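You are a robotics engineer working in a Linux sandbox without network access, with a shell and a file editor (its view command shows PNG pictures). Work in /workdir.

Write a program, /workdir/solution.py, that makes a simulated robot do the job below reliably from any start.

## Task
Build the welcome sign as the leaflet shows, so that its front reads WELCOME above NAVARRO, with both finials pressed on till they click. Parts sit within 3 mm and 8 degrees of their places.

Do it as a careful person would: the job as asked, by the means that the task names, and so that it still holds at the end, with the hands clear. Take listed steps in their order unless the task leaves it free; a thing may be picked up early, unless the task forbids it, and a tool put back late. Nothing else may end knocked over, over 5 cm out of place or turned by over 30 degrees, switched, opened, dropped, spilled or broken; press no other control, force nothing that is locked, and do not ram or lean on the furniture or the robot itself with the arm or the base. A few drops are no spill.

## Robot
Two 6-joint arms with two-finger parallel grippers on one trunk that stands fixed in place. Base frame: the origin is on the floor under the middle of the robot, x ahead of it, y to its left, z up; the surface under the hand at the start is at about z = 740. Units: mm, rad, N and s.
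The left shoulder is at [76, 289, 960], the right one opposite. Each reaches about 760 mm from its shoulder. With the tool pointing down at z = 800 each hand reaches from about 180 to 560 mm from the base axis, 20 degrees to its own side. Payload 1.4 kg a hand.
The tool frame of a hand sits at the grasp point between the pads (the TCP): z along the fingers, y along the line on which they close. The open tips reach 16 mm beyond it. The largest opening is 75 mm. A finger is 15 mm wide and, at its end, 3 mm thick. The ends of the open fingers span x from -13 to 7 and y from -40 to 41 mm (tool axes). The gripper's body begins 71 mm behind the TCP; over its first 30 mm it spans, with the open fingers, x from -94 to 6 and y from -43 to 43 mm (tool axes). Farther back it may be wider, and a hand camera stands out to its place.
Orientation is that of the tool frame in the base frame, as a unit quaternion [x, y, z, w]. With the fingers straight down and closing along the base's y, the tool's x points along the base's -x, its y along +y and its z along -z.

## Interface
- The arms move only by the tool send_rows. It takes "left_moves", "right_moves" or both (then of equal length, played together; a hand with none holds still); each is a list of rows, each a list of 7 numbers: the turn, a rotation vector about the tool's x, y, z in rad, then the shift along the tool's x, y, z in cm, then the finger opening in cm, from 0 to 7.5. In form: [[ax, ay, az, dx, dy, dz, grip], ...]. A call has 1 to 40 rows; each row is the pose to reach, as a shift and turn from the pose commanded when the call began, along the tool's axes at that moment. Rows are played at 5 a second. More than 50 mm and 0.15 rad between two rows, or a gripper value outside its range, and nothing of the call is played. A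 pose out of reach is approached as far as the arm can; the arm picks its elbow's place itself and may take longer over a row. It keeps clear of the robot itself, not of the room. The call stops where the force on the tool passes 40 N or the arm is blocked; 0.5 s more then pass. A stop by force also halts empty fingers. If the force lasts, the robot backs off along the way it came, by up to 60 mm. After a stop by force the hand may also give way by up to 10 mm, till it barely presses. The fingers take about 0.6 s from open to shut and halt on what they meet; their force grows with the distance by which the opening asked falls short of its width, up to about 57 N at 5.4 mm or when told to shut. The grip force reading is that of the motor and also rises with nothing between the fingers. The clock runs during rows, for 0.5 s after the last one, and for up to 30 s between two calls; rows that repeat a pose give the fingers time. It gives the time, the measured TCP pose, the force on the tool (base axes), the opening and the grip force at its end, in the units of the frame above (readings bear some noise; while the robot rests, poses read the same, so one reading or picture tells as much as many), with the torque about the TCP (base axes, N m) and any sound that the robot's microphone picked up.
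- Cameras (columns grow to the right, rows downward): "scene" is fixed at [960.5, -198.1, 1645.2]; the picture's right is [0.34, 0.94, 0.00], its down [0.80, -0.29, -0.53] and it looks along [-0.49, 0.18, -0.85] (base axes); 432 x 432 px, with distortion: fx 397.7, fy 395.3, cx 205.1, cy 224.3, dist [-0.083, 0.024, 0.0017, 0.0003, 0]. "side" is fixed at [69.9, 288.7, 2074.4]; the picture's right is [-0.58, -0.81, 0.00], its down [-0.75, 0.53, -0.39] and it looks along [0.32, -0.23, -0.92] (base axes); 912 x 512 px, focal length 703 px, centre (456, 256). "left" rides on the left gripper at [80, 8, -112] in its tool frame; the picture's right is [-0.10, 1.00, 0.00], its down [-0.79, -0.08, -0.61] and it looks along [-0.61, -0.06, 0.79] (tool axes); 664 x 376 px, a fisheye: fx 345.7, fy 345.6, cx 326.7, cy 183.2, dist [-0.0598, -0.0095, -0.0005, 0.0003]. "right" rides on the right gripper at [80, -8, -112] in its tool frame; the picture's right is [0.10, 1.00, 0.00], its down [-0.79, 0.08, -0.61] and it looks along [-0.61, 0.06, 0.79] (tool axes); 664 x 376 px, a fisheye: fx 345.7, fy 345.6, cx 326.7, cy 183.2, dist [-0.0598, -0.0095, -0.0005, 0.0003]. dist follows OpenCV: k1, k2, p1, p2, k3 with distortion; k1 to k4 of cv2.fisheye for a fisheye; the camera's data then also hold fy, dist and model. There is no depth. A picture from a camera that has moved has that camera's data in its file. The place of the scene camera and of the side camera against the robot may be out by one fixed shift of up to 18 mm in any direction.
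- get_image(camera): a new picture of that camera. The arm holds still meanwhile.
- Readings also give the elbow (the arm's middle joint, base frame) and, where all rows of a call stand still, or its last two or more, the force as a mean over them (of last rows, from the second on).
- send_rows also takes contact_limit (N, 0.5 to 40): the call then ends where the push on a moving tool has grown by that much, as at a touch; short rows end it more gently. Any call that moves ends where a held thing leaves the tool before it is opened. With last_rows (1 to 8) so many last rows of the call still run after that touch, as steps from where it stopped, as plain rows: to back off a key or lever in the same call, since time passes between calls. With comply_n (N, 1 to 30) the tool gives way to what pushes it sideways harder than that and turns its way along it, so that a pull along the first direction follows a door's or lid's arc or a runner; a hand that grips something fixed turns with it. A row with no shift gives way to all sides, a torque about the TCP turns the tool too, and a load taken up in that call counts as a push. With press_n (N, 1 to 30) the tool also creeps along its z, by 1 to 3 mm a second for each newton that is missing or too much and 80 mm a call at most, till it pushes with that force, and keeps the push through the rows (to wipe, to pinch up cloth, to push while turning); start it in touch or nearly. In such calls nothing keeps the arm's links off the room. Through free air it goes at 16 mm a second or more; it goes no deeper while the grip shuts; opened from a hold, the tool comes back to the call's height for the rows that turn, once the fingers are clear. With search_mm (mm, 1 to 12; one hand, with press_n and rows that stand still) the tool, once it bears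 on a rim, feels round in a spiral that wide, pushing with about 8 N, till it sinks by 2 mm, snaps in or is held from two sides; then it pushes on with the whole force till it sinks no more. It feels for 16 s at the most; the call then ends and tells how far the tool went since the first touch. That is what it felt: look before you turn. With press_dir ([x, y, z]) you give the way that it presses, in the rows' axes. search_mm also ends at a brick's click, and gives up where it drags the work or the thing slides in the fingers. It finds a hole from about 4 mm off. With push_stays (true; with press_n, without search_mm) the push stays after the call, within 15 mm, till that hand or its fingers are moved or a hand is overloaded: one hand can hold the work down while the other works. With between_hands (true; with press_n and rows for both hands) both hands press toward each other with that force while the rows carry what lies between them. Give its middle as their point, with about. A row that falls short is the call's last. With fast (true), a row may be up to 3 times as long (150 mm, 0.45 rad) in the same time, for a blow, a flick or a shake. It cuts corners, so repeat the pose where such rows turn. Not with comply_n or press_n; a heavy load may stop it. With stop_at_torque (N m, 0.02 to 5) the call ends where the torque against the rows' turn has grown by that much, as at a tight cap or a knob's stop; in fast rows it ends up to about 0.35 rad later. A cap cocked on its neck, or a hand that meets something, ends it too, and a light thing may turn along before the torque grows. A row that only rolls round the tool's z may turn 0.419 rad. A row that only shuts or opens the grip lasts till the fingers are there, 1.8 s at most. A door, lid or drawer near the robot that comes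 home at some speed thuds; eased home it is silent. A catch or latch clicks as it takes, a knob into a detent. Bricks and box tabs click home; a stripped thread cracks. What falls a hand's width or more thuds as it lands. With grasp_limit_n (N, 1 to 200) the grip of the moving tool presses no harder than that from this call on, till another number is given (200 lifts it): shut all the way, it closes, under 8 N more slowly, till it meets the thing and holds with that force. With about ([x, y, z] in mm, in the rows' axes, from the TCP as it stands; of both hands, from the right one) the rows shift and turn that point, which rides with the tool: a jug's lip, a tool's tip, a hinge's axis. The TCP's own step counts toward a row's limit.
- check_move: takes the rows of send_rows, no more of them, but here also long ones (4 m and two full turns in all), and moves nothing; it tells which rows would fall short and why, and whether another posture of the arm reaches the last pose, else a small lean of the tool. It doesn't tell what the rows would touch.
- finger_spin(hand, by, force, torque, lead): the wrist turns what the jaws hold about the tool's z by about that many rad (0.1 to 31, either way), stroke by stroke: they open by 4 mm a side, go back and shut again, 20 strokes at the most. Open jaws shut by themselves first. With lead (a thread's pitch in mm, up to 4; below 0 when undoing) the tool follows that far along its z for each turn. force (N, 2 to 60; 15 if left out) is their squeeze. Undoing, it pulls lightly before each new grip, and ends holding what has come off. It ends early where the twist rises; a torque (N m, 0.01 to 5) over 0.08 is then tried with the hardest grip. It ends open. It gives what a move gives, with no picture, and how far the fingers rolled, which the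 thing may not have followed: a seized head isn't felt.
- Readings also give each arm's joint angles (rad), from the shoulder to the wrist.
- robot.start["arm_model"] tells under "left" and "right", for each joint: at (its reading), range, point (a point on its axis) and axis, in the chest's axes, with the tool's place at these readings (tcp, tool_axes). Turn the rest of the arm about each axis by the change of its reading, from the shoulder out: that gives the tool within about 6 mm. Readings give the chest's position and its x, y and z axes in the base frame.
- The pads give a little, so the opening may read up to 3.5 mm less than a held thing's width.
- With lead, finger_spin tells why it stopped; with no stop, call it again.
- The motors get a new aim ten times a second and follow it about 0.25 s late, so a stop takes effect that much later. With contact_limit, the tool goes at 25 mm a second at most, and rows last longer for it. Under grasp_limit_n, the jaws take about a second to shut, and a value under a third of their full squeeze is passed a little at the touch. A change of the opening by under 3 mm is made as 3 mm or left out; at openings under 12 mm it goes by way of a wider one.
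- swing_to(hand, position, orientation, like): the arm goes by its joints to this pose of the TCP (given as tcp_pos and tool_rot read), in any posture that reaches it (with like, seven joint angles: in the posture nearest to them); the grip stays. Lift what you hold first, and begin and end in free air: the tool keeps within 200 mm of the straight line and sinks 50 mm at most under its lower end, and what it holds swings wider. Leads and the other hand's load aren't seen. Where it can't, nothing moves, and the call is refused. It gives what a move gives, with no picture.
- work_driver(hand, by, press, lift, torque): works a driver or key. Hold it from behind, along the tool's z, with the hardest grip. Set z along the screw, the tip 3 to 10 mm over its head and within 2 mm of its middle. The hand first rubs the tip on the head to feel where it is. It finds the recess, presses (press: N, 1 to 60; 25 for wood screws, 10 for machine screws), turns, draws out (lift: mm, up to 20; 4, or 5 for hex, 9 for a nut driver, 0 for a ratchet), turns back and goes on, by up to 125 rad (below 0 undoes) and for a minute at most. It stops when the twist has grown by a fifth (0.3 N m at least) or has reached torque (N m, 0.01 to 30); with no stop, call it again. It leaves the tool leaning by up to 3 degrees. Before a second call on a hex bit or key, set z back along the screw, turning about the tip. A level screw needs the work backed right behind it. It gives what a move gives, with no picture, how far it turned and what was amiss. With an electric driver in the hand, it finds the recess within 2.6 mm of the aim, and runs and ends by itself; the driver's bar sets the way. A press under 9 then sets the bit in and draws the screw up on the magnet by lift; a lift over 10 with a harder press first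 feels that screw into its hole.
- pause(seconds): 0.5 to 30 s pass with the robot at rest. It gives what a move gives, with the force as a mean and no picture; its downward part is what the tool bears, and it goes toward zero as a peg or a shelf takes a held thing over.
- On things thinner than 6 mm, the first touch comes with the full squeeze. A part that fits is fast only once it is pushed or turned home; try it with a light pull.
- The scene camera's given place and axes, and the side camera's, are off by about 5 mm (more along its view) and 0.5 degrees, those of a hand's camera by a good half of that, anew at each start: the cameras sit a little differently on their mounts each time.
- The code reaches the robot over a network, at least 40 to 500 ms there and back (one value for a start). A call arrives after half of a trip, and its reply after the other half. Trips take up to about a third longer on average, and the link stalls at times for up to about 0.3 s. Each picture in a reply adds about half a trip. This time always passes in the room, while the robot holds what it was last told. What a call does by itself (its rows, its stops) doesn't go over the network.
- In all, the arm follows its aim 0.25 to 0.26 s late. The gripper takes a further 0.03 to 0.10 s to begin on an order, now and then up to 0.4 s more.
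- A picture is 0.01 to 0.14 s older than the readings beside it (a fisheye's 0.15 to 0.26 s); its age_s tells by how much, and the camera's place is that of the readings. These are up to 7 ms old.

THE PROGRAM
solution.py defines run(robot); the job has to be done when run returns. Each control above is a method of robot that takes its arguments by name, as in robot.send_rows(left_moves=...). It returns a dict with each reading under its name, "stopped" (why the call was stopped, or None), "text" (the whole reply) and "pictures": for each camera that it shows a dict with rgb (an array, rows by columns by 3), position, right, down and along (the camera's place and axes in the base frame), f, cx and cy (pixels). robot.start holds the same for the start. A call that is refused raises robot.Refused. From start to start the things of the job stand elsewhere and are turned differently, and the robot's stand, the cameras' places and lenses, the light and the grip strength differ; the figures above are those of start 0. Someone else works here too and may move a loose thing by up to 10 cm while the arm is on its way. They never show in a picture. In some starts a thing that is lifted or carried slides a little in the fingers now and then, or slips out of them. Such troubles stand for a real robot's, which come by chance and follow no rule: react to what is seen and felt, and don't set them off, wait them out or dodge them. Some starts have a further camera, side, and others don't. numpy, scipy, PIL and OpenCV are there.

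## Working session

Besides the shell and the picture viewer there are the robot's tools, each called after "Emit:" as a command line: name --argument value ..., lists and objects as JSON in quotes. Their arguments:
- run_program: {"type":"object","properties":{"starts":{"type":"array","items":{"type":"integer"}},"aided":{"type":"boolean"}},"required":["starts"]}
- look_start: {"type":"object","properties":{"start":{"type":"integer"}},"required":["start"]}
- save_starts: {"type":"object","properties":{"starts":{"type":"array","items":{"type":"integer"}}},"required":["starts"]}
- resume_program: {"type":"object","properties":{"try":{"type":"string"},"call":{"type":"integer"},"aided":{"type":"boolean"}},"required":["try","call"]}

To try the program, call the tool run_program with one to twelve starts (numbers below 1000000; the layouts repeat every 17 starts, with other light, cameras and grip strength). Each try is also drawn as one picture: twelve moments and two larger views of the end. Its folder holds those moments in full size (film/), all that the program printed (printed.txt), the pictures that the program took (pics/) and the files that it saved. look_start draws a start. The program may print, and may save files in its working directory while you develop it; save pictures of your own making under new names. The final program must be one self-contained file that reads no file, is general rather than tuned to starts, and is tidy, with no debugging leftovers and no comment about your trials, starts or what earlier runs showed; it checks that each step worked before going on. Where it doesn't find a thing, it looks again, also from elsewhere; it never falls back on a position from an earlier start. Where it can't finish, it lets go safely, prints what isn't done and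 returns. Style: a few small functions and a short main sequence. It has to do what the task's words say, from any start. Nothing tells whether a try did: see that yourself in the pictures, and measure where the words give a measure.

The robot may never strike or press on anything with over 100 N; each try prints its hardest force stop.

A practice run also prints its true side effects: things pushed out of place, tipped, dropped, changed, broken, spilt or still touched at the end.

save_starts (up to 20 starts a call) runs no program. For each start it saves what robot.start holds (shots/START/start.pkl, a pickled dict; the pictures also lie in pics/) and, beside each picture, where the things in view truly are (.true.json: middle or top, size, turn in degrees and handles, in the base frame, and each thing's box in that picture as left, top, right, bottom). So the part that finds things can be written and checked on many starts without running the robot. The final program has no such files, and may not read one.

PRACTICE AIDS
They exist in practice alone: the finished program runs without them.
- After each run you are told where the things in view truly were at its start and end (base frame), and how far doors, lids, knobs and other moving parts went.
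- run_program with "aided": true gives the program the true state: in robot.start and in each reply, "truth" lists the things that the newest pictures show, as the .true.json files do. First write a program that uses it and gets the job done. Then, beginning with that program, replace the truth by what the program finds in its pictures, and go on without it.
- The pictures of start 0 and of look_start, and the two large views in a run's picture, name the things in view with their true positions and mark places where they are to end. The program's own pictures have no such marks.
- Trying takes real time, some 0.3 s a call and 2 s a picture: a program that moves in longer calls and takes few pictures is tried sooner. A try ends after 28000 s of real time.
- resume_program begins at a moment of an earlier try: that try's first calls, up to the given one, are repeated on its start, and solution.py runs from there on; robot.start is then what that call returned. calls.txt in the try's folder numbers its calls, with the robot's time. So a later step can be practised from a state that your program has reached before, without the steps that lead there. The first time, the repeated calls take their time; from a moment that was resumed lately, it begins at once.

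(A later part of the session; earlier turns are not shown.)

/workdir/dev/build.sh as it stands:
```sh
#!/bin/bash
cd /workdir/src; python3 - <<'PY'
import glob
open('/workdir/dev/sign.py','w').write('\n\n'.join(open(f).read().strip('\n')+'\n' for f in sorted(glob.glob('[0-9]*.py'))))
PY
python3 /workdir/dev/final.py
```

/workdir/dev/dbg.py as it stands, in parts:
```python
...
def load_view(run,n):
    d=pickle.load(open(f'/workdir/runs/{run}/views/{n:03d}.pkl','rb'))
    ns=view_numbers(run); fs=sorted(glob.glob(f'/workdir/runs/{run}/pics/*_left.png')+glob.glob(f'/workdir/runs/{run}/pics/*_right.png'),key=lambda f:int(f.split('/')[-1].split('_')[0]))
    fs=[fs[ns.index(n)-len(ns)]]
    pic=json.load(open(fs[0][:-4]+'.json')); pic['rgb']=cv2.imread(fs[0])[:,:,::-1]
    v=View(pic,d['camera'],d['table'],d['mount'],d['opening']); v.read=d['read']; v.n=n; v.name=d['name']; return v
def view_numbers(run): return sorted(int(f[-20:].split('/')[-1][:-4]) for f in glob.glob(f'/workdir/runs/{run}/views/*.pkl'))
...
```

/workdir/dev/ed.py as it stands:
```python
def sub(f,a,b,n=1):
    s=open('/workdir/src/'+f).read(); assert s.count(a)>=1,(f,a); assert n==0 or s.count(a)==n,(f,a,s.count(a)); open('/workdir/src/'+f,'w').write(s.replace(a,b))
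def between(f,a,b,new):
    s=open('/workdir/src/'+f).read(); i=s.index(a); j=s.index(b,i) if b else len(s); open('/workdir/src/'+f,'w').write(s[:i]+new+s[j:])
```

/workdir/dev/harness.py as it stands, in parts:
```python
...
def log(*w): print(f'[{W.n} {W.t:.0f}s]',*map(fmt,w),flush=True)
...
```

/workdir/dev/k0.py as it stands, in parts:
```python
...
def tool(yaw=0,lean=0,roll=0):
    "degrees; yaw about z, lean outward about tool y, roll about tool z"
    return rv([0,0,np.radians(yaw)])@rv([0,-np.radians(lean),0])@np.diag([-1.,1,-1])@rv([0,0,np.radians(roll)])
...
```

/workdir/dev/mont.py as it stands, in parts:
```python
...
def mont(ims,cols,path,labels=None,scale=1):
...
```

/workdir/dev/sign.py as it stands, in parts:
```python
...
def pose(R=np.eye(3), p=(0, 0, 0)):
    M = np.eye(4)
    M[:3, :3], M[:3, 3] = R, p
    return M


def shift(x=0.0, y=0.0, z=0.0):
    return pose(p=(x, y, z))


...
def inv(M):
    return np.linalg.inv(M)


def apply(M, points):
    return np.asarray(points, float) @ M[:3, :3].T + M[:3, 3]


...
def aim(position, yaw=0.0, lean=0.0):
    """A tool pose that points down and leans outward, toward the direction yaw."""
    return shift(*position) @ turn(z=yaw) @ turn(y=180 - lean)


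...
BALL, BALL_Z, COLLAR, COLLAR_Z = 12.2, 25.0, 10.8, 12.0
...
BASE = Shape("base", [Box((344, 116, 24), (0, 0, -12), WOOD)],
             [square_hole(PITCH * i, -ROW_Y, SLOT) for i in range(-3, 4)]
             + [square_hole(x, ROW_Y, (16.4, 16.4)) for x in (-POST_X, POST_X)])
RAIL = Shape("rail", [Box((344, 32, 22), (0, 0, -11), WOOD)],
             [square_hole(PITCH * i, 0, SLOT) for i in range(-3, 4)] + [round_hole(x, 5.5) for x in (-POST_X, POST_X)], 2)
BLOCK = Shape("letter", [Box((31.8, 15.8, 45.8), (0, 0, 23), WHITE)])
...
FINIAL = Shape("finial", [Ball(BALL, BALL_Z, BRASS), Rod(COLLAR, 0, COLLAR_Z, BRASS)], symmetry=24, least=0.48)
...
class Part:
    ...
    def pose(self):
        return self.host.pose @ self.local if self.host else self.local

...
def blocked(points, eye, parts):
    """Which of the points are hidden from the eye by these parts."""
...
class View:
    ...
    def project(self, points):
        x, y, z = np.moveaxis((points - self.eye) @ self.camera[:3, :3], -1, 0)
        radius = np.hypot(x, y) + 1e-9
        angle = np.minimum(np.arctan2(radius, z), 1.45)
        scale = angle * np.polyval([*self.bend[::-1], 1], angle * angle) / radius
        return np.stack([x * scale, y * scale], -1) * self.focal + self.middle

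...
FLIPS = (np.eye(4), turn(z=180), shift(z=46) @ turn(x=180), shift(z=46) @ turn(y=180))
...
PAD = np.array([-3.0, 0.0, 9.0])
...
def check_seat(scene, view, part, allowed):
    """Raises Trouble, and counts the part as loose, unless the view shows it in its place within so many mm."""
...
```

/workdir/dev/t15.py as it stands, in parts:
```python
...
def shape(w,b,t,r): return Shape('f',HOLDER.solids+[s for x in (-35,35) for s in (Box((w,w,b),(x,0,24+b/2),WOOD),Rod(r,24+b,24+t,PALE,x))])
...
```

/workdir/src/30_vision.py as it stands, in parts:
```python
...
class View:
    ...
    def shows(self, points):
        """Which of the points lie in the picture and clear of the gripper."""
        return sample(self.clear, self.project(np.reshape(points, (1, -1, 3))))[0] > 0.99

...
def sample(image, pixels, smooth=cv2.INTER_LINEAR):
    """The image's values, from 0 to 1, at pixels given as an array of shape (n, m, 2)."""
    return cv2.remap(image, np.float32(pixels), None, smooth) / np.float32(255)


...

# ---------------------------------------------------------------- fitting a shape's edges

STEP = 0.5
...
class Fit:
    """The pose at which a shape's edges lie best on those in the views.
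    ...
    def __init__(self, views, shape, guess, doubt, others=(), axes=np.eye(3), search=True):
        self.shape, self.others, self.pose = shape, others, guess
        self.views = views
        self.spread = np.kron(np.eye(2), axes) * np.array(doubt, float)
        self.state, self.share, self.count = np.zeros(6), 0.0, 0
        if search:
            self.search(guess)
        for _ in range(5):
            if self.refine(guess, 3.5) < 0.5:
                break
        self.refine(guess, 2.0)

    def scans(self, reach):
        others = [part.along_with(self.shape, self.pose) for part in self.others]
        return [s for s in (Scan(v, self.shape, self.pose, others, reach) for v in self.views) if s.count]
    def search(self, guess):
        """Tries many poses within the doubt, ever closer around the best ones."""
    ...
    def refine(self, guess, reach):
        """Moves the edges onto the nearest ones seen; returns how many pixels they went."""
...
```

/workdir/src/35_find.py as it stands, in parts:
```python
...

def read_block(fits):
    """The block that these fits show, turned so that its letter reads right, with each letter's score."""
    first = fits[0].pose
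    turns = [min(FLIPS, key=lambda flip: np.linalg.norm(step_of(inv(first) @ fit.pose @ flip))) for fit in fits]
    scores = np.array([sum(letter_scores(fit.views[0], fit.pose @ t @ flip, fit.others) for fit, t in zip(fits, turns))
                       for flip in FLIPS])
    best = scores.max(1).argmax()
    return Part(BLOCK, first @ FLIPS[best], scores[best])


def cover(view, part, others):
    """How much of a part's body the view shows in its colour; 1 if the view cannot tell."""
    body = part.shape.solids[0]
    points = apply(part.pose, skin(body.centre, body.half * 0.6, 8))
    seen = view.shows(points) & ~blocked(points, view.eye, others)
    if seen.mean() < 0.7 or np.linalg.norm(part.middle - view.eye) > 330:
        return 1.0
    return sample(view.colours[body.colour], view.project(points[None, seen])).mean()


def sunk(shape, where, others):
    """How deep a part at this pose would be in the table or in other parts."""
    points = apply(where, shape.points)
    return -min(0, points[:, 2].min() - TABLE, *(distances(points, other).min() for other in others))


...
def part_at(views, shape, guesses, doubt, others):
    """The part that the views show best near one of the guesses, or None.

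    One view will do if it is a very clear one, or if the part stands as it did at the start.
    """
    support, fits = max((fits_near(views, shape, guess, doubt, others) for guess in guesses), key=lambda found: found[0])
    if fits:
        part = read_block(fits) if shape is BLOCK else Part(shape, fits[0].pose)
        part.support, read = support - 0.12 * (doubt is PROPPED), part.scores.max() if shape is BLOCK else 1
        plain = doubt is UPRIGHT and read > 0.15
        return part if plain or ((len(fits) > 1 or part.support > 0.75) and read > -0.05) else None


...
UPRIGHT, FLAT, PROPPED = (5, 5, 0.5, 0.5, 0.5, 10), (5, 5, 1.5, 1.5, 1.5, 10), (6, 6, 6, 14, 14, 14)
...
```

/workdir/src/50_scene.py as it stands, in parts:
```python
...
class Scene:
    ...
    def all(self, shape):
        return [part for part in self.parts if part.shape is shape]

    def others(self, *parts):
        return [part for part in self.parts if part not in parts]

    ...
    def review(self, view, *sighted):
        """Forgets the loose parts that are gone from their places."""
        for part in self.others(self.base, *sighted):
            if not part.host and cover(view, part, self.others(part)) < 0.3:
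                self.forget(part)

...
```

Emit:
run_program --starts '[23,24,25,26,27,28,29,30]'

```text
start 23: the program ran to its end; ended at 1597 s after 706 calls; force stops 0; side effects: none; picture: runs/030_start23/film.png
truly, at the start (base frame, mm): sign base middle [534.0, 100.0, 753.0], turned -80.0 degrees; sign post middle [706.0, 401.0, 808.0], turned -65.0 degrees; sign post middle [735.0, 338.0, 808.0], turned -65.0 degrees; letter rail middle [369.0, 12.0, 751.0], turned -95.0 degrees; letter block middle [606.0, -282.0, 763.0], turned -58.0 degrees; letter block middle [598.0, 350.0, 763.0], turned -59.0 degrees; letter block middle [476.0, -289.0, 763.0], turned -82.0 degrees; letter block middle [301.0, 385.0, 763.0], turned -101.0 degrees; letter block middle [482.0, -133.0, 763.0], turned -80.0 degrees; letter block middle [539.0, 326.0, 763.0], turned -53.0 degrees; letter block middle [565.0, -184.0, 763.0], turned -102.0 degrees; letter block middle [601.0, 458.0, 763.0], turned -124.0 degrees; letter block middle [432.0, -264.0, 763.0], turned -96.0 degrees; letter block middle [444.0, 486.0, 763.0], turned -63.0 degrees; letter block middle [510.0, 385.0, 763.0], turned -105.0 degrees; letter block middle [566.0, -116.0, 763.0], turned -120.0 degrees
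truly, at the end (base frame, mm): sign base middle [466.0, 82.0, 753.0], turned -89.0 degrees; sign post middle [496.0, 233.0, 808.0], turned -89.0 degrees; sign post middle [504.0, -67.0, 808.0], turned 92.0 degrees; letter rail middle [500.0, 84.0, 843.0], turned -89.0 degrees; letter block middle [497.0, 198.0, 865.0], turned -89.0 degrees; letter block middle [498.0, 160.0, 865.0], turned -89.0 degrees; letter block middle [499.0, 122.0, 865.0], turned -89.0 degrees; letter block middle [500.0, 84.0, 865.0], turned -89.0 degrees; letter block middle [435.0, -33.0, 777.0], turned -88.0 degrees; letter block middle [502.0, 8.0, 865.0], turned -89.0 degrees; letter block middle [503.0, -30.0, 865.0], turned -89.0 degrees; letter block middle [430.0, 196.0, 777.0], turned -89.0 degrees; letter block middle [430.0, 157.0, 777.0], turned -90.0 degrees; letter block middle [431.0, 120.0, 777.0], turned -89.0 degrees; letter block middle [432.0, 81.0, 777.0], turned -90.0 degrees; letter block middle [434.0, 5.0, 777.0], turned -90.0 degrees
[163 312s] TROUBLE the letter A is the other way round
[355 764s] TROUBLE stopped in row 12 (left hand): the held thing left the tool; the commanded pose is now the measured one
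[456 991s] TROUBLE stopped in row 5 (right hand): the held thing left the tool; the commanded pose is now the measured one
[665 1490s] TROUBLE the letter E does not sit right
[704 1590s]    reads letter M M 0.44
The sign is built.

start 24: the program ran to its end; ended at 1196 s after 520 calls; force stops 0; side effects: none; picture: runs/030_start24/film.png
truly, at the start (base frame, mm): sign base middle [555.0, 49.0, 753.0], turned -107.0 degrees; sign post middle [593.0, 404.0, 808.0], turned -94.0 degrees; sign post middle [589.0, 334.0, 808.0], turned -94.0 degrees; letter rail middle [382.0, 17.0, 751.0], turned -88.0 degrees; letter block middle [480.0, -305.0, 763.0], turned -60.0 degrees; letter block middle [486.0, 386.0, 763.0], turned -100.0 degrees; letter block middle [454.0, -386.0, 763.0], turned -94.0 degrees; letter block middle [381.0, 317.0, 763.0], turned -67.0 degrees; letter block middle [558.0, -180.0, 763.0], turned -92.0 degrees; letter block middle [483.0, 267.0, 763.0], turned -97.0 degrees; letter block middle [402.0, -239.0, 763.0], turned -92.0 degrees; letter block middle [482.0, 476.0, 763.0], turned -93.0 degrees; letter block middle [562.0, -304.0, 763.0], turned -76.0 degrees; letter block middle [435.0, 385.0, 763.0], turned -122.0 degrees; letter block middle [520.0, 291.0, 763.0], turned -94.0 degrees; letter block middle [468.0, -209.0, 763.0], turned -102.0 degrees
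truly, at the end (base frame, mm): sign base middle [443.0, 14.0, 753.0], turned -87.0 degrees; sign post middle [469.0, 165.0, 808.0], turned -87.0 degrees; sign post middle [483.0, -135.0, 808.0], turned -177.0 degrees; letter rail middle [476.0, 15.0, 843.0], turned -87.0 degrees; letter block middle [471.0, 129.0, 865.0], turned -87.0 degrees; letter block middle [472.0, 91.0, 865.0], turned -88.0 degrees; letter block middle [474.0, 53.0, 865.0], turned -88.0 degrees; letter block middle [475.0, 15.0, 865.0], turned -87.0 degrees; letter block middle [414.0, -102.0, 777.0], turned -87.0 degrees; letter block middle [479.0, -60.0, 865.0], turned -87.0 degrees; letter block middle [481.0, -99.0, 865.0], turned -87.0 degrees; letter block middle [404.0, 126.0, 777.0], turned -89.0 degrees; letter block middle [408.0, 12.0, 777.0], turned -88.0 degrees; letter block middle [407.0, 50.0, 777.0], turned -87.0 degrees; letter block middle [405.0, 88.0, 777.0], turned -89.0 degrees; letter block middle [413.0, -63.0, 777.0], turned -87.0 degrees
[518 1189s]    reads letter C C 0.52
The sign is built.

start 25: the program ran to its end; ended at 1521 s after 553 calls; force stops 0; side effects: none; picture: runs/030_start25/film.png
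truly, at the start (base frame, mm): sign base middle [602.0, 49.0, 753.0], turned -80.0 degrees; sign post middle [642.0, 396.0, 808.0], turned -94.0 degrees; sign post middle [638.0, 326.0, 808.0], turned -94.0 degrees; letter rail middle [446.0, 10.0, 751.0], turned -100.0 degrees; letter block middle [571.0, -325.0, 763.0], turned -126.0 degrees; letter block middle [548.0, 403.0, 763.0], turned -79.0 degrees; letter block middle [406.0, -228.0, 763.0], turned -62.0 degrees; letter block middle [489.0, 360.0, 763.0], turned -107.0 degrees; letter block middle [553.0, -198.0, 763.0], turned -122.0 degrees; letter block middle [532.0, 266.0, 763.0], turned -79.0 degrees; letter block middle [485.0, -226.0, 763.0], turned -126.0 degrees; letter block middle [438.0, 464.0, 763.0], turned -59.0 degrees; letter block middle [476.0, -301.0, 763.0], turned -78.0 degrees; letter block middle [434.0, 331.0, 763.0], turned -64.0 degrees; letter block middle [552.0, 342.0, 763.0], turned -92.0 degrees; letter block middle [615.0, -184.0, 763.0], turned -80.0 degrees
truly, at the end (base frame, mm): sign base middle [452.0, 7.0, 753.0], turned -88.0 degrees; sign post middle [481.0, 158.0, 808.0], turned -88.0 degrees; sign post middle [490.0, -142.0, 808.0], turned -178.0 degrees; letter rail middle [485.0, 9.0, 843.0], turned -88.0 degrees; letter block middle [482.0, 123.0, 865.0], turned -88.0 degrees; letter block middle [483.0, 85.0, 865.0], turned -88.0 degrees; letter block middle [484.0, 47.0, 865.0], turned -88.0 degrees; letter block middle [485.0, 9.0, 865.0], turned -88.0 degrees; letter block middle [421.0, -108.0, 777.0], turned -88.0 degrees; letter block middle [488.0, -67.0, 865.0], turned -88.0 degrees; letter block middle [488.0, -105.0, 865.0], turned -89.0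 degrees; letter block middle [415.0, 120.0, 777.0], turned -90.0 degrees; letter block middle [418.0, 6.0, 777.0], turned -90.0 degrees; letter block middle [417.0, 44.0, 777.0], turned -90.0 degrees; letter block middle [416.0, 82.0, 777.0], turned -90.0 degrees; letter block middle [421.0, -70.0, 777.0], turned -88.0 degrees
[551 1513s]    reads letter E E 0.49
The sign is built.

start 26: the program ran to its end; ended at 1187 s after 530 calls; force stops 0; side effects: none; picture: runs/030_start26/film.png
truly, at the start (base frame, mm): sign base middle [567.0, 38.0, 753.0], turned -74.0 degrees; sign post middle [617.0, 367.0, 808.0], turned -97.0 degrees; sign post middle [608.0, 298.0, 808.0], turned -97.0 degrees; letter rail middle [367.0, 99.0, 751.0], turned -85.0 degrees; letter block middle [499.0, -323.0, 763.0], turned -124.0 degrees; letter block middle [477.0, 429.0, 763.0], turned -103.0 degrees; letter block middle [375.0, -282.0, 763.0], turned -105.0 degrees; letter block middle [358.0, 351.0, 763.0], turned -123.0 degrees; letter block middle [482.0, -203.0, 763.0], turned -111.0 degrees; letter block middle [495.0, 253.0, 763.0], turned -100.0 degrees; letter block middle [561.0, -199.0, 763.0], turned -112.0 degrees; letter block middle [541.0, 422.0, 763.0], turned -106.0 degrees; letter block middle [436.0, -329.0, 763.0], turned -112.0 degrees; letter block middle [419.0, 444.0, 763.0], turned -105.0 degrees; letter block middle [447.0, 371.0, 763.0], turned -121.0 degrees; letter block middle [410.0, -212.0, 763.0], turned -101.0 degrees
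truly, at the end (base frame, mm): sign base middle [484.0, 7.0, 753.0], turned -89.0 degrees; sign post middle [515.0, 157.0, 808.0], turned -89.0 degrees; sign post middle [521.0, -142.0, 808.0], turned 91.0 degrees; letter rail middle [518.0, 8.0, 843.0], turned -89.0 degrees; letter block middle [515.0, 122.0, 865.0], turned -89.0 degrees; letter block middle [516.0, 84.0, 865.0], turned -89.0 degrees; letter block middle [516.0, 46.0, 865.0], turned -89.0 degrees; letter block middle [518.0, 8.0, 865.0], turned -89.0 degrees; letter block middle [453.0, -108.0, 777.0], turned -89.0 degrees; letter block middle [520.0, -68.0, 865.0], turned -89.0 degrees; letter block middle [520.0, -106.0, 865.0], turned -89.0 degrees; letter block middle [448.0, 120.0, 777.0], turned -89.0 degrees; letter block middle [450.0, 6.0, 777.0], turned -90.0 degrees; letter block middle [450.0, 44.0, 777.0], turned -89.0 degrees; letter block middle [448.0, 82.0, 777.0], turned -90.0 degrees; letter block middle [452.0, -70.0, 777.0], turned -90.0 degrees
[522 1170s] TROUBLE the letter L does not sit right
[528 1181s]    reads letter L L 0.57
The sign is built.

start 27: the program ran to its end; ended at 1312 s after 566 calls; force stops 0; side effects: none; picture: runs/030_start27/film.png
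truly, at the start (base frame, mm): sign base middle [525.0, 108.0, 753.0], turned -99.0 degrees; sign post middle [614.0, 427.0, 808.0], turned -97.0 degrees; sign post middle [606.0, 357.0, 808.0], turned -97.0 degrees; letter rail middle [391.0, -3.0, 751.0], turned -92.0 degrees; letter block middle [569.0, -246.0, 763.0], turned -56.0 degrees; letter block middle [473.0, 453.0, 763.0], turned -88.0 degrees; letter block middle [469.0, -316.0, 763.0], turned -118.0 degrees; letter block middle [355.0, 366.0, 763.0], turned -116.0 degrees; letter block middle [618.0, -111.0, 763.0], turned -115.0 degrees; letter block middle [404.0, 262.0, 763.0], turned -123.0 degrees; letter block middle [553.0, -146.0, 763.0], turned -68.0 degrees; letter block middle [525.0, 509.0, 763.0], turned -108.0 degrees; letter block middle [492.0, -118.0, 763.0], turned -78.0 degrees; letter block middle [324.0, 435.0, 763.0], turned -62.0 degrees; letter block middle [522.0, 325.0, 763.0], turned -77.0 degrees; letter block middle [524.0, -249.0, 763.0], turned -110.0 degrees
truly, at the end (base frame, mm): sign base middle [446.0, 21.0, 753.0], turned -88.0 degrees; sign post middle [475.0, 171.0, 808.0], turned -88.0 degrees; sign post middle [484.0, -128.0, 808.0], turned -178.0 degrees; letter rail middle [479.0, 22.0, 843.0], turned -88.0 degrees; letter block middle [475.0, 136.0, 865.0], turned -88.0 degrees; letter block middle [477.0, 98.0, 865.0], turned -88.0 degrees; letter block middle [478.0, 60.0, 865.0], turned -88.0 degrees; letter block middle [480.0, 22.0, 865.0], turned -88.0 degrees; letter block middle [415.0, -95.0, 777.0], turned -88.0 degrees; letter block middle [482.0, -53.0, 865.0], turned -88.0 degrees; letter block middle [483.0, -92.0, 865.0], turned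 -88.0 degrees; letter block middle [408.0, 134.0, 777.0], turned -90.0 degrees; letter block middle [412.0, 20.0, 777.0], turned -90.0 degrees; letter block middle [411.0, 58.0, 777.0], turned -89.0 degrees; letter block middle [409.0, 96.0, 777.0], turned -90.0 degrees; letter block middle [414.0, -56.0, 777.0], turned -89.0 degrees
[564 1306s]    reads letter O O 0.54
The sign is built.

start 28: the program ran to its end; ended at 1241 s after 560 calls; force stops 0; side effects: none; picture: runs/030_start28/film.png
truly, at the start (base frame, mm): sign base middle [474.0, -74.0, 753.0], turned -89.0 degrees; sign post middle [690.0, 257.0, 808.0], turned -101.0 degrees; sign post middle [676.0, 188.0, 808.0], turned -101.0 degrees; letter rail middle [331.0, -89.0, 751.0], turned -100.0 degrees; letter block middle [527.0, -355.0, 763.0], turned -67.0 degrees; letter block middle [347.0, 294.0, 763.0], turned -63.0 degrees; letter block middle [389.0, -457.0, 763.0], turned -109.0 degrees; letter block middle [396.0, 262.0, 763.0], turned -113.0 degrees; letter block middle [581.0, -193.0, 763.0], turned -110.0 degrees; letter block middle [571.0, 160.0, 763.0], turned -93.0 degrees; letter block middle [294.0, -297.0, 763.0], turned -68.0 degrees; letter block middle [475.0, 355.0, 763.0], turned -79.0 degrees; letter block middle [416.0, -403.0, 763.0], turned -119.0 degrees; letter block middle [353.0, 235.0, 763.0], turned -98.0 degrees; letter block middle [396.0, 133.0, 763.0], turned -117.0 degrees; letter block middle [430.0, -337.0, 763.0], turned -56.0 degrees
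truly, at the end (base frame, mm): sign base middle [472.0, -74.0, 753.0], turned -89.0 degrees; sign post middle [504.0, 76.0, 808.0], turned -89.0 degrees; sign post middle [508.0, -224.0, 808.0], turned -179.0 degrees; letter rail middle [506.0, -74.0, 843.0], turned -89.0 degrees; letter block middle [504.0, 40.0, 865.0], turned -89.0 degrees; letter block middle [505.0, 2.0, 865.0], turned -89.0 degrees; letter block middle [505.0, -36.0, 865.0], turned -89.0 degrees; letter block middle [506.0, -74.0, 865.0], turned -89.0 degrees; letter block middle [439.0, -189.0, 777.0], turned -89.0 degrees; letter block middle [507.0, -149.0, 865.0], turned -90.0 degrees; letter block middle [507.0, -188.0, 865.0], turned -89.0 degrees; letter block middle [436.0, 39.0, 777.0], turned -91.0 degrees; letter block middle [438.0, -75.0, 777.0], turned -90.0 degrees; letter block middle [438.0, -36.0, 777.0], turned -89.0 degrees; letter block middle [437.0, 1.0, 777.0], turned -90.0 degrees; letter block middle [439.0, -151.0, 777.0], turned -89.0 degrees
[200 394s] TROUBLE the post is not where it was
[552 1226s] TROUBLE the letter E does not sit right
[558 1235s]    reads letter M M 0.46
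The sign is built.

start 29: the program ran to its end; ended at 1377 s after 617 calls; force stops 0; side effects: none; picture: runs/030_start29/film.png
truly, at the start (base frame, mm): sign base middle [573.0, -14.0, 753.0], turned -74.0 degrees; sign post middle [623.0, 353.0, 808.0], turned -104.0 degrees; sign post middle [606.0, 285.0, 808.0], turned -104.0 degrees; letter rail middle [378.0, -53.0, 751.0], turned -101.0 degrees; letter block middle [644.0, -240.0, 763.0], turned -82.0 degrees; letter block middle [477.0, 372.0, 763.0], turned -81.0 degrees; letter block middle [563.0, -446.0, 763.0], turned -94.0 degrees; letter block middle [578.0, 205.0, 763.0], turned -72.0 degrees; letter block middle [496.0, -230.0, 763.0], turned -91.0 degrees; letter block middle [528.0, 199.0, 763.0], turned -89.0 degrees; letter block middle [443.0, -259.0, 763.0], turned -112.0 degrees; letter block middle [429.0, 326.0, 763.0], turned -90.0 degrees; letter block middle [431.0, -381.0, 763.0], turned -55.0 degrees; letter block middle [355.0, 336.0, 763.0], turned -69.0 degrees; letter block middle [419.0, 193.0, 763.0], turned -110.0 degrees; letter block middle [393.0, -262.0, 763.0], turned -124.0 degrees
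truly, at the end (base frame, mm): sign base middle [445.0, -26.0, 753.0], turned -90.0 degrees; sign post middle [479.0, 123.0, 808.0], turned 0.0 degrees; sign post middle [478.0, -177.0, 808.0], turned 180.0 degrees; letter rail middle [479.0, -26.0, 843.0], turned -90.0 degrees; letter block middle [479.0, 88.0, 865.0], turned -90.0 degrees; letter block middle [479.0, 50.0, 865.0], turned -90.0 degrees; letter block middle [479.0, 12.0, 865.0], turned -90.0 degrees; letter block middle [478.0, -26.0, 865.0], turned -90.0 degrees; letter block middle [410.0, -140.0, 777.0], turned -90.0 degrees; letter block middle [479.0, -103.0, 865.0], turned -90.0 degrees; letter block middle [478.0, -140.0, 865.0], turned -91.0 degrees; letter block middle [412.0, 88.0, 777.0], turned -90.0 degrees; letter block middle [411.0, -26.0, 777.0], turned -90.0 degrees; letter block middle [411.0, 12.0, 777.0], turned -90.0 degrees; letter block middle [411.0, 50.0, 777.0], turned -90.0 degrees; letter block middle [411.0, -102.0, 777.0], turned -90.0 degrees
[344 731s] TROUBLE the fingers closed to 0 mm on the finial
[357 766s] TROUBLE the finial has slid in the fingers
[615 1371s]    reads letter C C 0.55
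The sign is built.

start 30: the program ran to its end; ended at 1527 s after 561 calls; force stops 0; side effects: none; picture: runs/030_start30/film.png
truly, at the start (base frame, mm): sign base middle [493.0, 96.0, 753.0], turned -90.0 degrees; sign post middle [647.0, 456.0, 808.0], turned -106.0 degrees; sign post middle [627.0, 388.0, 808.0], turned -106.0 degrees; letter rail middle [394.0, 7.0, 751.0], turned -90.0 degrees; letter block middle [620.0, -277.0, 763.0], turned -87.0 degrees; letter block middle [480.0, 340.0, 763.0], turned -95.0 degrees; letter block middle [384.0, -241.0, 763.0], turned -113.0 degrees; letter block middle [329.0, 332.0, 763.0], turned -114.0 degrees; letter block middle [542.0, -117.0, 763.0], turned -125.0 degrees; letter block middle [623.0, 262.0, 763.0], turned -71.0 degrees; letter block middle [464.0, -146.0, 763.0], turned -126.0 degrees; letter block middle [501.0, 446.0, 763.0], turned -123.0 degrees; letter block middle [435.0, -245.0, 763.0], turned -71.0 degrees; letter block middle [431.0, 414.0, 763.0], turned -60.0 degrees; letter block middle [525.0, 332.0, 763.0], turned -78.0 degrees; letter block middle [646.0, -225.0, 763.0], turned -94.0 degrees
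truly, at the end (base frame, mm): sign base middle [489.0, 95.0, 753.0], turned -90.0 degrees; sign post middle [522.0, 245.0, 808.0], turned -90.0 degrees; sign post middle [523.0, -55.0, 808.0], turned -180.0 degrees; letter rail middle [523.0, 95.0, 843.0], turned -90.0 degrees; letter block middle [522.0, 209.0, 865.0], turned -90.0 degrees; letter block middle [523.0, 171.0, 865.0], turned -91.0 degrees; letter block middle [523.0, 133.0, 865.0], turned -91.0 degrees; letter block middle [523.0, 95.0, 865.0], turned -90.0 degrees; letter block middle [455.0, -20.0, 777.0], turned -90.0 degrees; letter block middle [524.0, 20.0, 865.0], turned -90.0 degrees; letter block middle [523.0, -19.0, 865.0], turned -90.0 degrees; letter block middle [455.0, 209.0, 777.0], turned -90.0 degrees; letter block middle [455.0, 95.0, 777.0], turned -91.0 degrees; letter block middle [455.0, 133.0, 777.0], turned -90.0 degrees; letter block middle [455.0, 171.0, 777.0], turned -90.0 degrees; letter block middle [456.0, 19.0, 777.0], turned -90.0 degrees
[345 903s] TROUBLE the rail is not where it was
[559 1520s]    reads letter M M 0.46
The sign is built.
```

```bash
cd /workdir/runs; ls 030_start23/film | head -20; cd ../dev; cat > ends.py <<'E'
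"last inspection view of each start of a run"
from harness import *
runs=sorted(d.split('/')[-1] for d in glob.glob(f'/workdir/runs/{sys.argv[1]}_start*'))
ims=[]
for r in runs:
    f=sorted(glob.glob(f'/workdir/runs/{r}/pics/*_left.png')+glob.glob(f'/workdir/runs/{r}/pics/*_right.png'),key=lambda f:int(f.split('/')[-1].split('_')[0]))[-1]
    ims.append(np.ascontiguousarray(cv2.imread(f)[::-1,::-1,::-1][60:,110:560]))
mont(ims,3,'/workdir/tmp/a.png',[r[4:] for r in runs])
E
python3 ends.py 030; cd ../runs; for s in 23 26 28 29; do grep -v settled 030_start$s/log.txt | grep -B5 -A1 TROUBLE | cut -c1-125; done
```

```text
00_0s.png
01_52s.png
02_91s.png
03_154s.png
04_225s.png
05_369s.png
06_523s.png
07_770s.png
08_912s.png
09_1127s.png
10_1319s.png
11_1597s.png
[160 302s]    sits letter V [ 0.27  0.68 -0.33  1.56 -0.1  -0.14]
[160 302s] == advance 16
[160 302s] take letter A left [506.4 387.8 785.9]/75.2/179.9 lean 52.59 final False
[163 312s]    sight letter A [-0.74  1.2   1.51 -0.48  0.66 -0.48] 0.81 70
[163 312s] lost letter A [507.4 386.7 784.4]/75.7/179.1
[163 312s] TROUBLE the letter A is the other way round
[173 326s] stray [514. 384. 750.]
--
[350 755s]    sight finial [ 3.14  3.66  3.65  0.2  -0.14  1.08] 0.83 52
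[351 758s]    at grip [ 1.44 -0.01  1.94  0.02 -0.12 -0.29]
[352 759s]    gripped 23.10 [ 1.47 -0.    2.03  0.05 -0.12 -0.18]
[354 761s]    sight finial [-0.06  0.08  0.23  0.03  0.03 -0.  ] 0.95 39
[355] send_rows stopped=stopped in row 12 (left hand): the held thing left the tool; the commanded pose is now the measured o
[355 764s] TROUBLE stopped in row 12 (left hand): the held thing left the tool; the commanded pose is now the measured one
[355 764s] lost finial [355.5 -89.3 854.3]/-121.7/11.9
--
[450 975s] take finial right [ 359.5 -232.6  740. ]/-46.1/0.0 lean 20.00 final True
[453 984s]    sight finial [-0.72 -2.62 -1.6   0.04 -0.06  0.41] 0.83 53
[454 988s]    at grip [ 0.12  0.48  0.8  -0.18  0.1   0.14]
[455 989s]    gripped 23.10 [-0.14  0.7   0.68 -0.2   0.11  0.04]
[456] send_rows stopped=stopped in row 5 (right hand): the held thing left the tool; the commanded pose is now the measured o
[456 991s] TROUBLE stopped in row 5 (right hand): the held thing left the tool; the commanded pose is now the measured one
[456 991s] lost finial [ 355.1 -235.4  765.9]/-45.7/0.3
--
[660 1477s]    miss [ 0.16 -1.31 -0.38 -0.11  0.39  0.66]
[661 1485s]    seated? [ 0.25 -0.84 -0.13 -0.26 -0.03 -0.15]
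[665 1490s]    sight rail [ 0.3   1.7  -4.98  0.81 -0.34  0.89] 0.83 107
[665 1490s]    sight letter E [-2.47 -5.16  6.35 -0.22  0.34 -0.3 ] 0.91 56
[665 1490s]    sits letter E [-2.47 -5.16  6.35 -0.22  0.34 -0.3 ]
[665 1490s] TROUBLE the letter E does not sit right
[668 1498s] == advance 1
[522 1170s]    sits letter E [ 0.3   0.08 -0.29  2.18 -0.01 -0.87]
[522 1170s]    reads letter E E 0.49
[522 1170s]    sight rail [-0.21  1.93  0.89 -1.28 -0.13 -0.  ] 0.90 126
[522 1170s]    sight letter L [-1.09 -0.02 -3.16 -2.82  0.78  3.33] 0.80 45
[522 1170s]    sits letter L [-1.09 -0.02 -3.16 -2.82  0.78  3.33]
[522 1170s] TROUBLE the letter L does not sit right
[524 1174s] == advance 1
[196 382s]    sits letter O [-0.18 -0.23  1.1   1.84 -0.06  0.4 ]
[196 382s] == advance 12
[196 382s] take post left [667.4 177.  748.7]/-13.0/0.1 lean 45.10 final False
[200 394s]    sight post [ 2.12  7.42  1.65 -0.07  0.04  2.85] 0.28 93
[200 394s] lost post [667.4 177.  748.7]/-13.0/0.1
[200 394s] TROUBLE the post is not where it was
[212 414s] stray [688. 188. 750.]
--
[547 1212s]    miss [-0.45  0.72 -0.12 -1.34  0.23 -0.39]
[548 1220s]    seated? [ 0.84  0.02 -2.59 -0.16 -0.31  0.03]
[552 1226s]    sight rail [ 1.71  1.45 -8.55  1.17 -0.45  0.23] 0.84 122
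[552 1226s]    sight letter E [-1.68 -2.56  5.83  1.24 -0.42  0.29] 0.88 56
[552 1226s]    sits letter E [-1.68 -2.56  5.83  1.24 -0.42  0.29]
[552 1226s] TROUBLE the letter E does not sit right
[554 1228s] == advance 1
[337 709s] == advance 9
[337 709s] take finial left [313.9 -90.3 740. ]/136.8/0.0 lean 20.00 final True
[342 726s]    sight finial [ 4.64 -2.03 -4.75  0.04  0.03 -0.43] 0.45 51
[343 730s]    at grip [ 2.14 -0.63 13.43  0.35 -0.55  0.22]
[344 731s]    gripped 0.00 [ 2.87 -3.04 13.4   1.09 -0.45  0.25]
[344 731s] TROUBLE the fingers closed to 0 mm on the finial
[349 745s] == advance 9
[349 745s] take finial left [311.9 -85.6 735.3]/136.3/0.0 lean 25.04 final True
[353 759s]    sight finial [ 3.23 -3.87 -3.11 -0.01  0.01 -0.19] 0.57 53
[354 762s]    at grip [ 1.85 -0.23  1.71 -0.1   0.01  0.02]
[355 764s]    gripped 22.60 [ 1.93 -0.58  1.71  0.01  0.05  0.  ]
[357 766s]    sight finial [ 0.08 -0.56 -1.07 -0.03 -0.   -0.  ] 0.27 37
[357 766s] TROUBLE the finial has slid in the fingers
[360 770s]    sight finial [ 0.12 -0.77 -1.21 -0.04 -0.   -0.  ] 0.24 37
```

View /workdir/tmp/a.png

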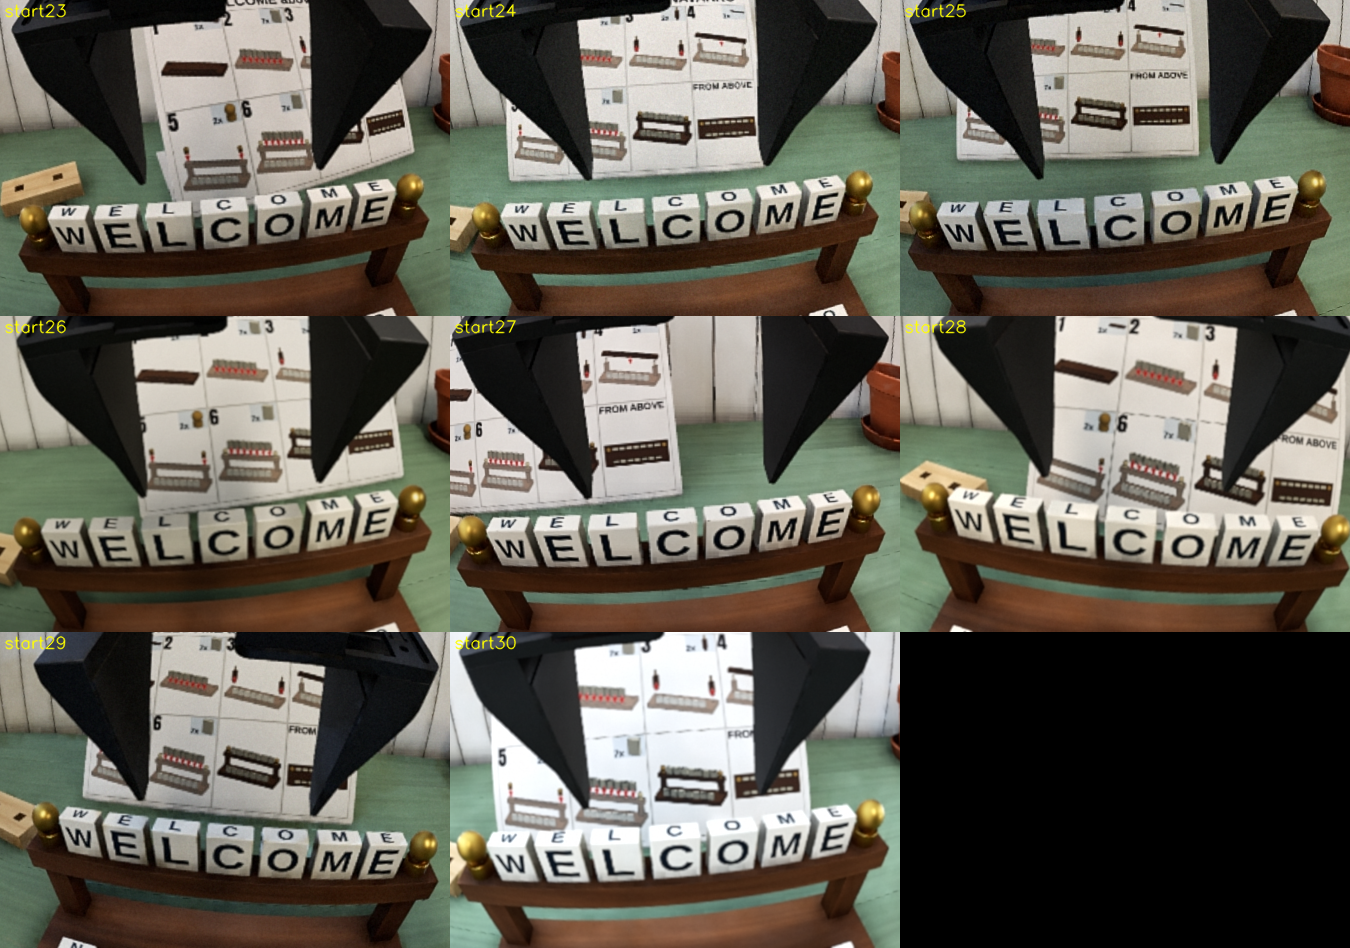

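```bash
cd /workdir/dev; ls ../runs/030_start29 | grep -v '^s0'; awk '/^\[3[2-9][0-9] /' ../runs/030_start29/log.txt | grep -E "sight finial|take|found|seen" | cut -c1-120; cat > t45.py <<'E'
from harness import *
run=sys.argv[1]; ims=[]; ms=[]
for n in map(int,sys.argv[2:]):
    v=load_view(run,n); m=v.colours[BRASS]; c=apply(v.tool,[0,0,25]); u,w=np.int32(v.project(c)); 
    im=(np.clip(v.rgb*v.balance*0.5,0,1)**0.8*255).astype(np.uint8)
    cut=lambda a: np.ascontiguousarray(cv2.resize(a[max(w-100,0):w+50,u-75:u+75],(330,330),interpolation=cv2.INTER_CUBIC)[::-1,::-1])
    ims.append(cut(im)); ms.append(np.dstack([cut(m)]*3))
mont(ims+ms,len(ims),'/workdir/tmp/a.png')
E
python3 t45.py 030_start29 342 353 357 360
```

```text
calls.txt
film
film.png
log.txt
pics
printed.txt
solution.py
views
[321 668s] take finial right [ 590.1 -263.7  740. ]/-90.0/0.0 lean 20.02 final True
[325 680s]    sight finial [-1.83  4.1  -0.76  0.06 -0.01  0.18] 0.74 53
[329 686s]    sight finial [-0.14 16.26  0.95 32.67  0.33  0.08] 0.83 35
[332 697s]    sight finial [ 0.14 -0.88  3.97  0.49 -0.3   0.  ] 0.76 38
[337 709s] take finial left [313.9 -90.3 740. ]/136.8/0.0 lean 20.00 final True
[342 726s]    sight finial [ 4.64 -2.03 -4.75  0.04  0.03 -0.43] 0.45 51
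[349 745s] take finial left [311.9 -85.6 735.3]/136.3/0.0 lean 25.04 final True
[353 759s]    sight finial [ 3.23 -3.87 -3.11 -0.01  0.01 -0.19] 0.57 53
[357 766s]    sight finial [ 0.08 -0.56 -1.07 -0.03 -0.   -0.  ] 0.27 37
[360 770s]    sight finial [ 0.12 -0.77 -1.21 -0.04 -0.   -0.  ] 0.24 37
[383 808s]    seen finial [304.4 -66.5 739.8]/-170.2/0.8 0.67
[383 808s]    seen finial [313.7 -88.7 750.4]/-162.5/86.2 0.91
[383 808s]    seen finial [313.7 -88.9 751. ]/-162.6/88.8 0.82
[383 808s] found finial [313.7 -88.7 750.4]/-162.5/86.2 0.91
[383 808s] take finial right [ 687.  -362.2  740. ]/-44.9/0.0 lean 52.55 final False
[386 822s]    sight finial [ 0.23 -1.23 -1.71 -0.08 -0.02  0.39] 0.71 55
[390 828s]    sight finial [ 1.03 -0.3  -2.03 -0.33  4.52  0.03] 0.73 44
[393 841s]    sight finial [-0.53 -0.03  0.05 -0.02  0.27  0.  ] 0.73 45
[398 853s] take finial left [ 329.6 -148.1  740. ]/162.5/0.0 lean 20.00 final True
```

View /workdir/tmp/a.png

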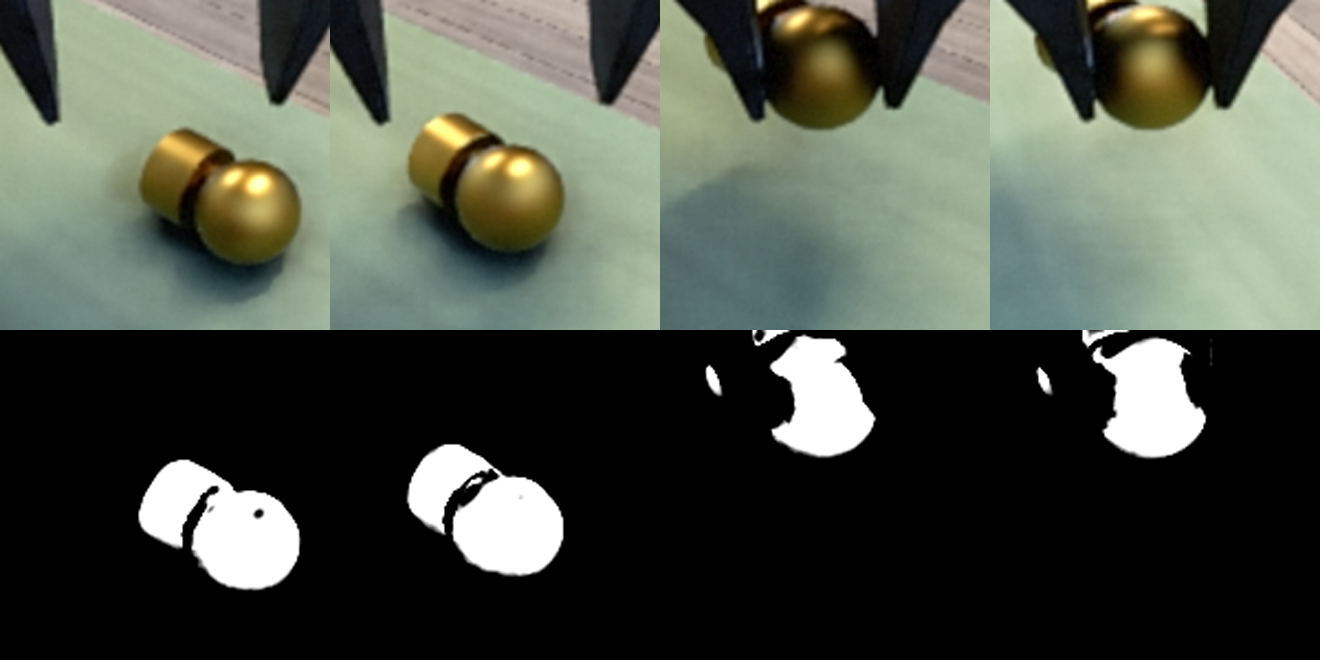

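```bash
cd /workdir/dev; python3 - <<'E'
from ed import *
between('35_find.py','def cover(','def sunk(','')
sub('30_vision.py','''# ---------------------------------------------------------------- fitting a shape's edges
''','''def cover(view, solid, where, others):
    """How much of a part's solid the view shows in its colour; 1 if the view cannot tell."""
    points = apply(where, solid.centre + 0.65 * (solid.points - solid.centre))
    seen = view.shows(points) & ~blocked(points, view.eye, others)
    if seen.mean() < 0.7 or np.linalg.norm(points[0] - view.eye) > 330:
        return 1.0
    return sample(view.colours[solid.colour], view.project(points[None, seen])).mean()


# ---------------------------------------------------------------- fitting a shape's edges
''')
sub('50_scene.py','cover(view, part, self.others(part)) < 0.3','cover(view, part.shape.solids[0], part.pose, self.others(part)) < 0.3')
E
./build.sh; cat > t46.py <<'E'
"collar cover in finial sights"
from harness import *
import re
for run in sys.argv[1:]:
    L=open(f'/workdir/runs/{run}/log.txt').read().splitlines(); out=[]
    for l in L:
        if '== advance' in l: ck=int(l[1:].split()[0]); take=None
        if ' take finial' in l: take=l; k=0; scene=pickle.load(open(f'/workdir/runs/{run}/s{ck:04d}.pkl','rb'))[1]; at=np.array(re.search(r'\[([^\]]*)\]/',take).group(1).split(),float); p=min(scene.all(FINIAL),key=lambda p:np.linalg.norm(p.pose[:3,3]-at)); lean=float(l.split('lean')[1].split()[0]); G=p.pose
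        if 'sight finial' in l and take:
            k+=1; v=load_view(run,int(l[1:].split()[0]))
            if k>1: G=v.tool@inv(aim((0,0,BALL_Z),90,lean)@shift(*-PAD))
            f=Fit([v],FINIAL,G,(4,4,2,1,1,7) if k==1 else (2,2,2,2,2,2),scene.others(p))
            out.append(f'{"T" if k==1 else "h"}{f.share*100:.0f}/{100*cover(v,FINIAL.solids[1],f.pose,scene.others(p)):.0f}')
    print(run[4:],' '.join(out))
E
python3 t46.py 030_start{23,24,25,26,27,28,29,30} 029_start21 028_start{13,16}; grep -E "letter.*(179|17[0-9]\.[0-9]) " ../runs/030_start*/log.txt | grep found | cut -c1-120; grep -B3 -m1 "found letter.*/179" ../runs/030_start23/log.txt
```

```text
start23 T77/85 h89/79 h94/82 T74/76 h97/78 T78/100 h81/65 h81/77 T87/78 h94/69 h75/73 h72/73 T60/91 T79/99 h66/100 h71/97 T86/100 h73/98 h64/88 T91/83 T77/94 h76/84 h84/78 h87/75 h87/75 T56/63
start24 T94/90 h92/81 h79/77 T85/86 h95/78 h92/77 h90/71 T64/80 T87/92 h82/97 h87/94 h97/97 T70/84
start25 T70/94 h84/100 h77/99 T81/79 h36/97 h40/94 h40/94 T69/77 T85/88 h90/100 h87/94 h92/92 T70/93
start26 T87/97 h89/78 h89/89 T87/91 h80/89 h72/76 h79/86 T63/88 T92/97 h82/87 h92/80 h92/72 T65/98
start27 T83/93 h82/82 h82/76 T92/87 h89/69 h92/68 h90/68 T64/72 T76/93 h89/100 h73/100 T92/89 h95/77 h95/77 h90/75 T70/83
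start28 T76/91 h100/78 h77/74 T83/86 h79/96 h87/72 h79/71 T54/74 T91/94 h95/88 h88/88 h95/87 T58/84
start29 T76/85 h58/78 h100/75 T37/28 T57/21 h29/9 h19/10 T64/84 h57/100 h60/100 T81/92 h78/91 h95/74 h78/71 T65/78 T85/100 h64/100 h60/89 T77/81 h92/82 h90/76 h79/66 T57/79
start30 T85/73 h92/68 h86/77 T81/80 h90/86 h87/88 h92/89 T65/95 T87/91 h95/76 h79/66 h87/79 T85/85 h100/75 h76/74 h68/77 T20/2
start21 T89/81 h79/65 h85/71 T90/87 h92/75 T48/100 T16/100 T37/100 T48/100 T29/0 T10/100 T71/100 T77/100 T61/100 T89/100 T18/0 T81/83 h66/66 h97/75 T96/85 h89/68 h82/66 h69/68 T60/80 T6/100 T67/100 T79/87 h61/96 h38/93 h33/94 T71/78 h76/76 h88/67 h85/65 T58/89
start13 T63/86 h87/87 h59/82 T81/88 h82/83 h82/82 h67/83 T87/96 h82/95 h97/79 h97/83 h88/84
start16 T75/100 h100/87 h91/91 T87/100 h82/93 h86/93 h73/90 T63/82 h82/84 h97/90 h95/87
../runs/030_start23/log.txt:[80 103s] found letter [506.4 387.8 785.9]/75.2/179.9 0.65
../runs/030_start29/log.txt:[80 105s] found letter [323.1 171.6 739.8]/-118.4/0.1 0.83
[80 103s]    seen letter [ 472.4 -285.9  739.9]/-80.9/0.1 0.94
[80 103s] found letter [ 472.4 -285.9  739.9]/-80.9/0.1 0.94
[80 103s]    seen letter [506.4 387.8 785.9]/75.2/179.9 0.65
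[80 103s] found letter [506.4 387.8 785.9]/75.2/179.9 0.65
```

```bash
cd /workdir/dev; python3 - <<'E'
from ed import *
sub('30_vision.py','''        self.refine(guess, 2.0)
''','''        self.refine(guess, 2.0)
        if shape is FINIAL and cover(views[0], shape.solids[1], self.pose, others) < 0.45:
            self.share /= 2  # the ball looks the same wherever the collar points
''')
sub('35_find.py','def read_block(fits):','def read_block(fits, flips):')
sub('35_find.py','                       for flip in FLIPS])','                       for flip in flips])')
sub('35_find.py','read_block(fits) if shape','read_block(fits, FLIPS[:2] if doubt is UPRIGHT else FLIPS) if shape')
E
./build.sh; cat > t47.py <<'E'
"replays check_seat on the last letter and the inspections"
from harness import *
R={}
def rec(*w):
    if 'sits' in w[0]: R.setdefault(KEY[0],[]).append(w[2])
sign.log=rec; KEY=[0]
for run in sys.argv[1:]:
    L=open(f'/workdir/runs/{run}/log.txt').read().splitlines()
    cks=[(int(l[1:].split()[0]),int(l.split()[-1])) for l in L if '== advance' in l]
    ck=[c for c,k in cks if k==0][-1]; ns=view_numbers(run)
    last=[int(l[1:].split()[0]) for l in L if 'seated?' in l][-1]
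    for key,n,host in (('last',[n for n in ns if n>last][0],None),('low',ns[-2],BASE),('up',ns[-1],RAIL)):
        scene=pickle.load(open(f'/workdir/runs/{run}/s{ck:04d}.pkl','rb'))[1]; v=load_view(run,n); KEY[0]=key
        bl=[b for b in scene.all(BLOCK) if b.host.shape is (host or RAIL)]
        if not host: bl=[max(bl,key=lambda b:b.local[0,3])]
        for b in bl:
            try: check_seat(scene,v,b,99)
            except Trouble as t: print(run,key,t)
for k,v in R.items(): v=np.array(v); print(k,len(v),'mean',v.mean(0),'sd',v.std(0),'max',np.abs(v).max(0))
E
python3 t47.py 030_start{23,24,25,26,27,28,29,30}
```

```text
last 8 mean [-0.62 -0.25  0.79  0.82 -0.29  0.03] sd [0.67 0.35 1.33 0.35 0.36 0.38] max [2.07 0.97 2.47 1.22 1.01 0.89]
low 56 mean [-0.28  0.42  0.17  0.96  0.03 -0.41] sd [0.38 0.35 0.32 0.45 0.35 0.59] max [0.99 1.62 0.85 3.32 1.33 1.49]
up 56 mean [-0.22  0.23 -0.47  1.05  0.07  0.04] sd [0.53 0.49 0.44 0.46 0.47 0.67] max [2.25 2.05 1.69 2.38 1.75 2.19]
```

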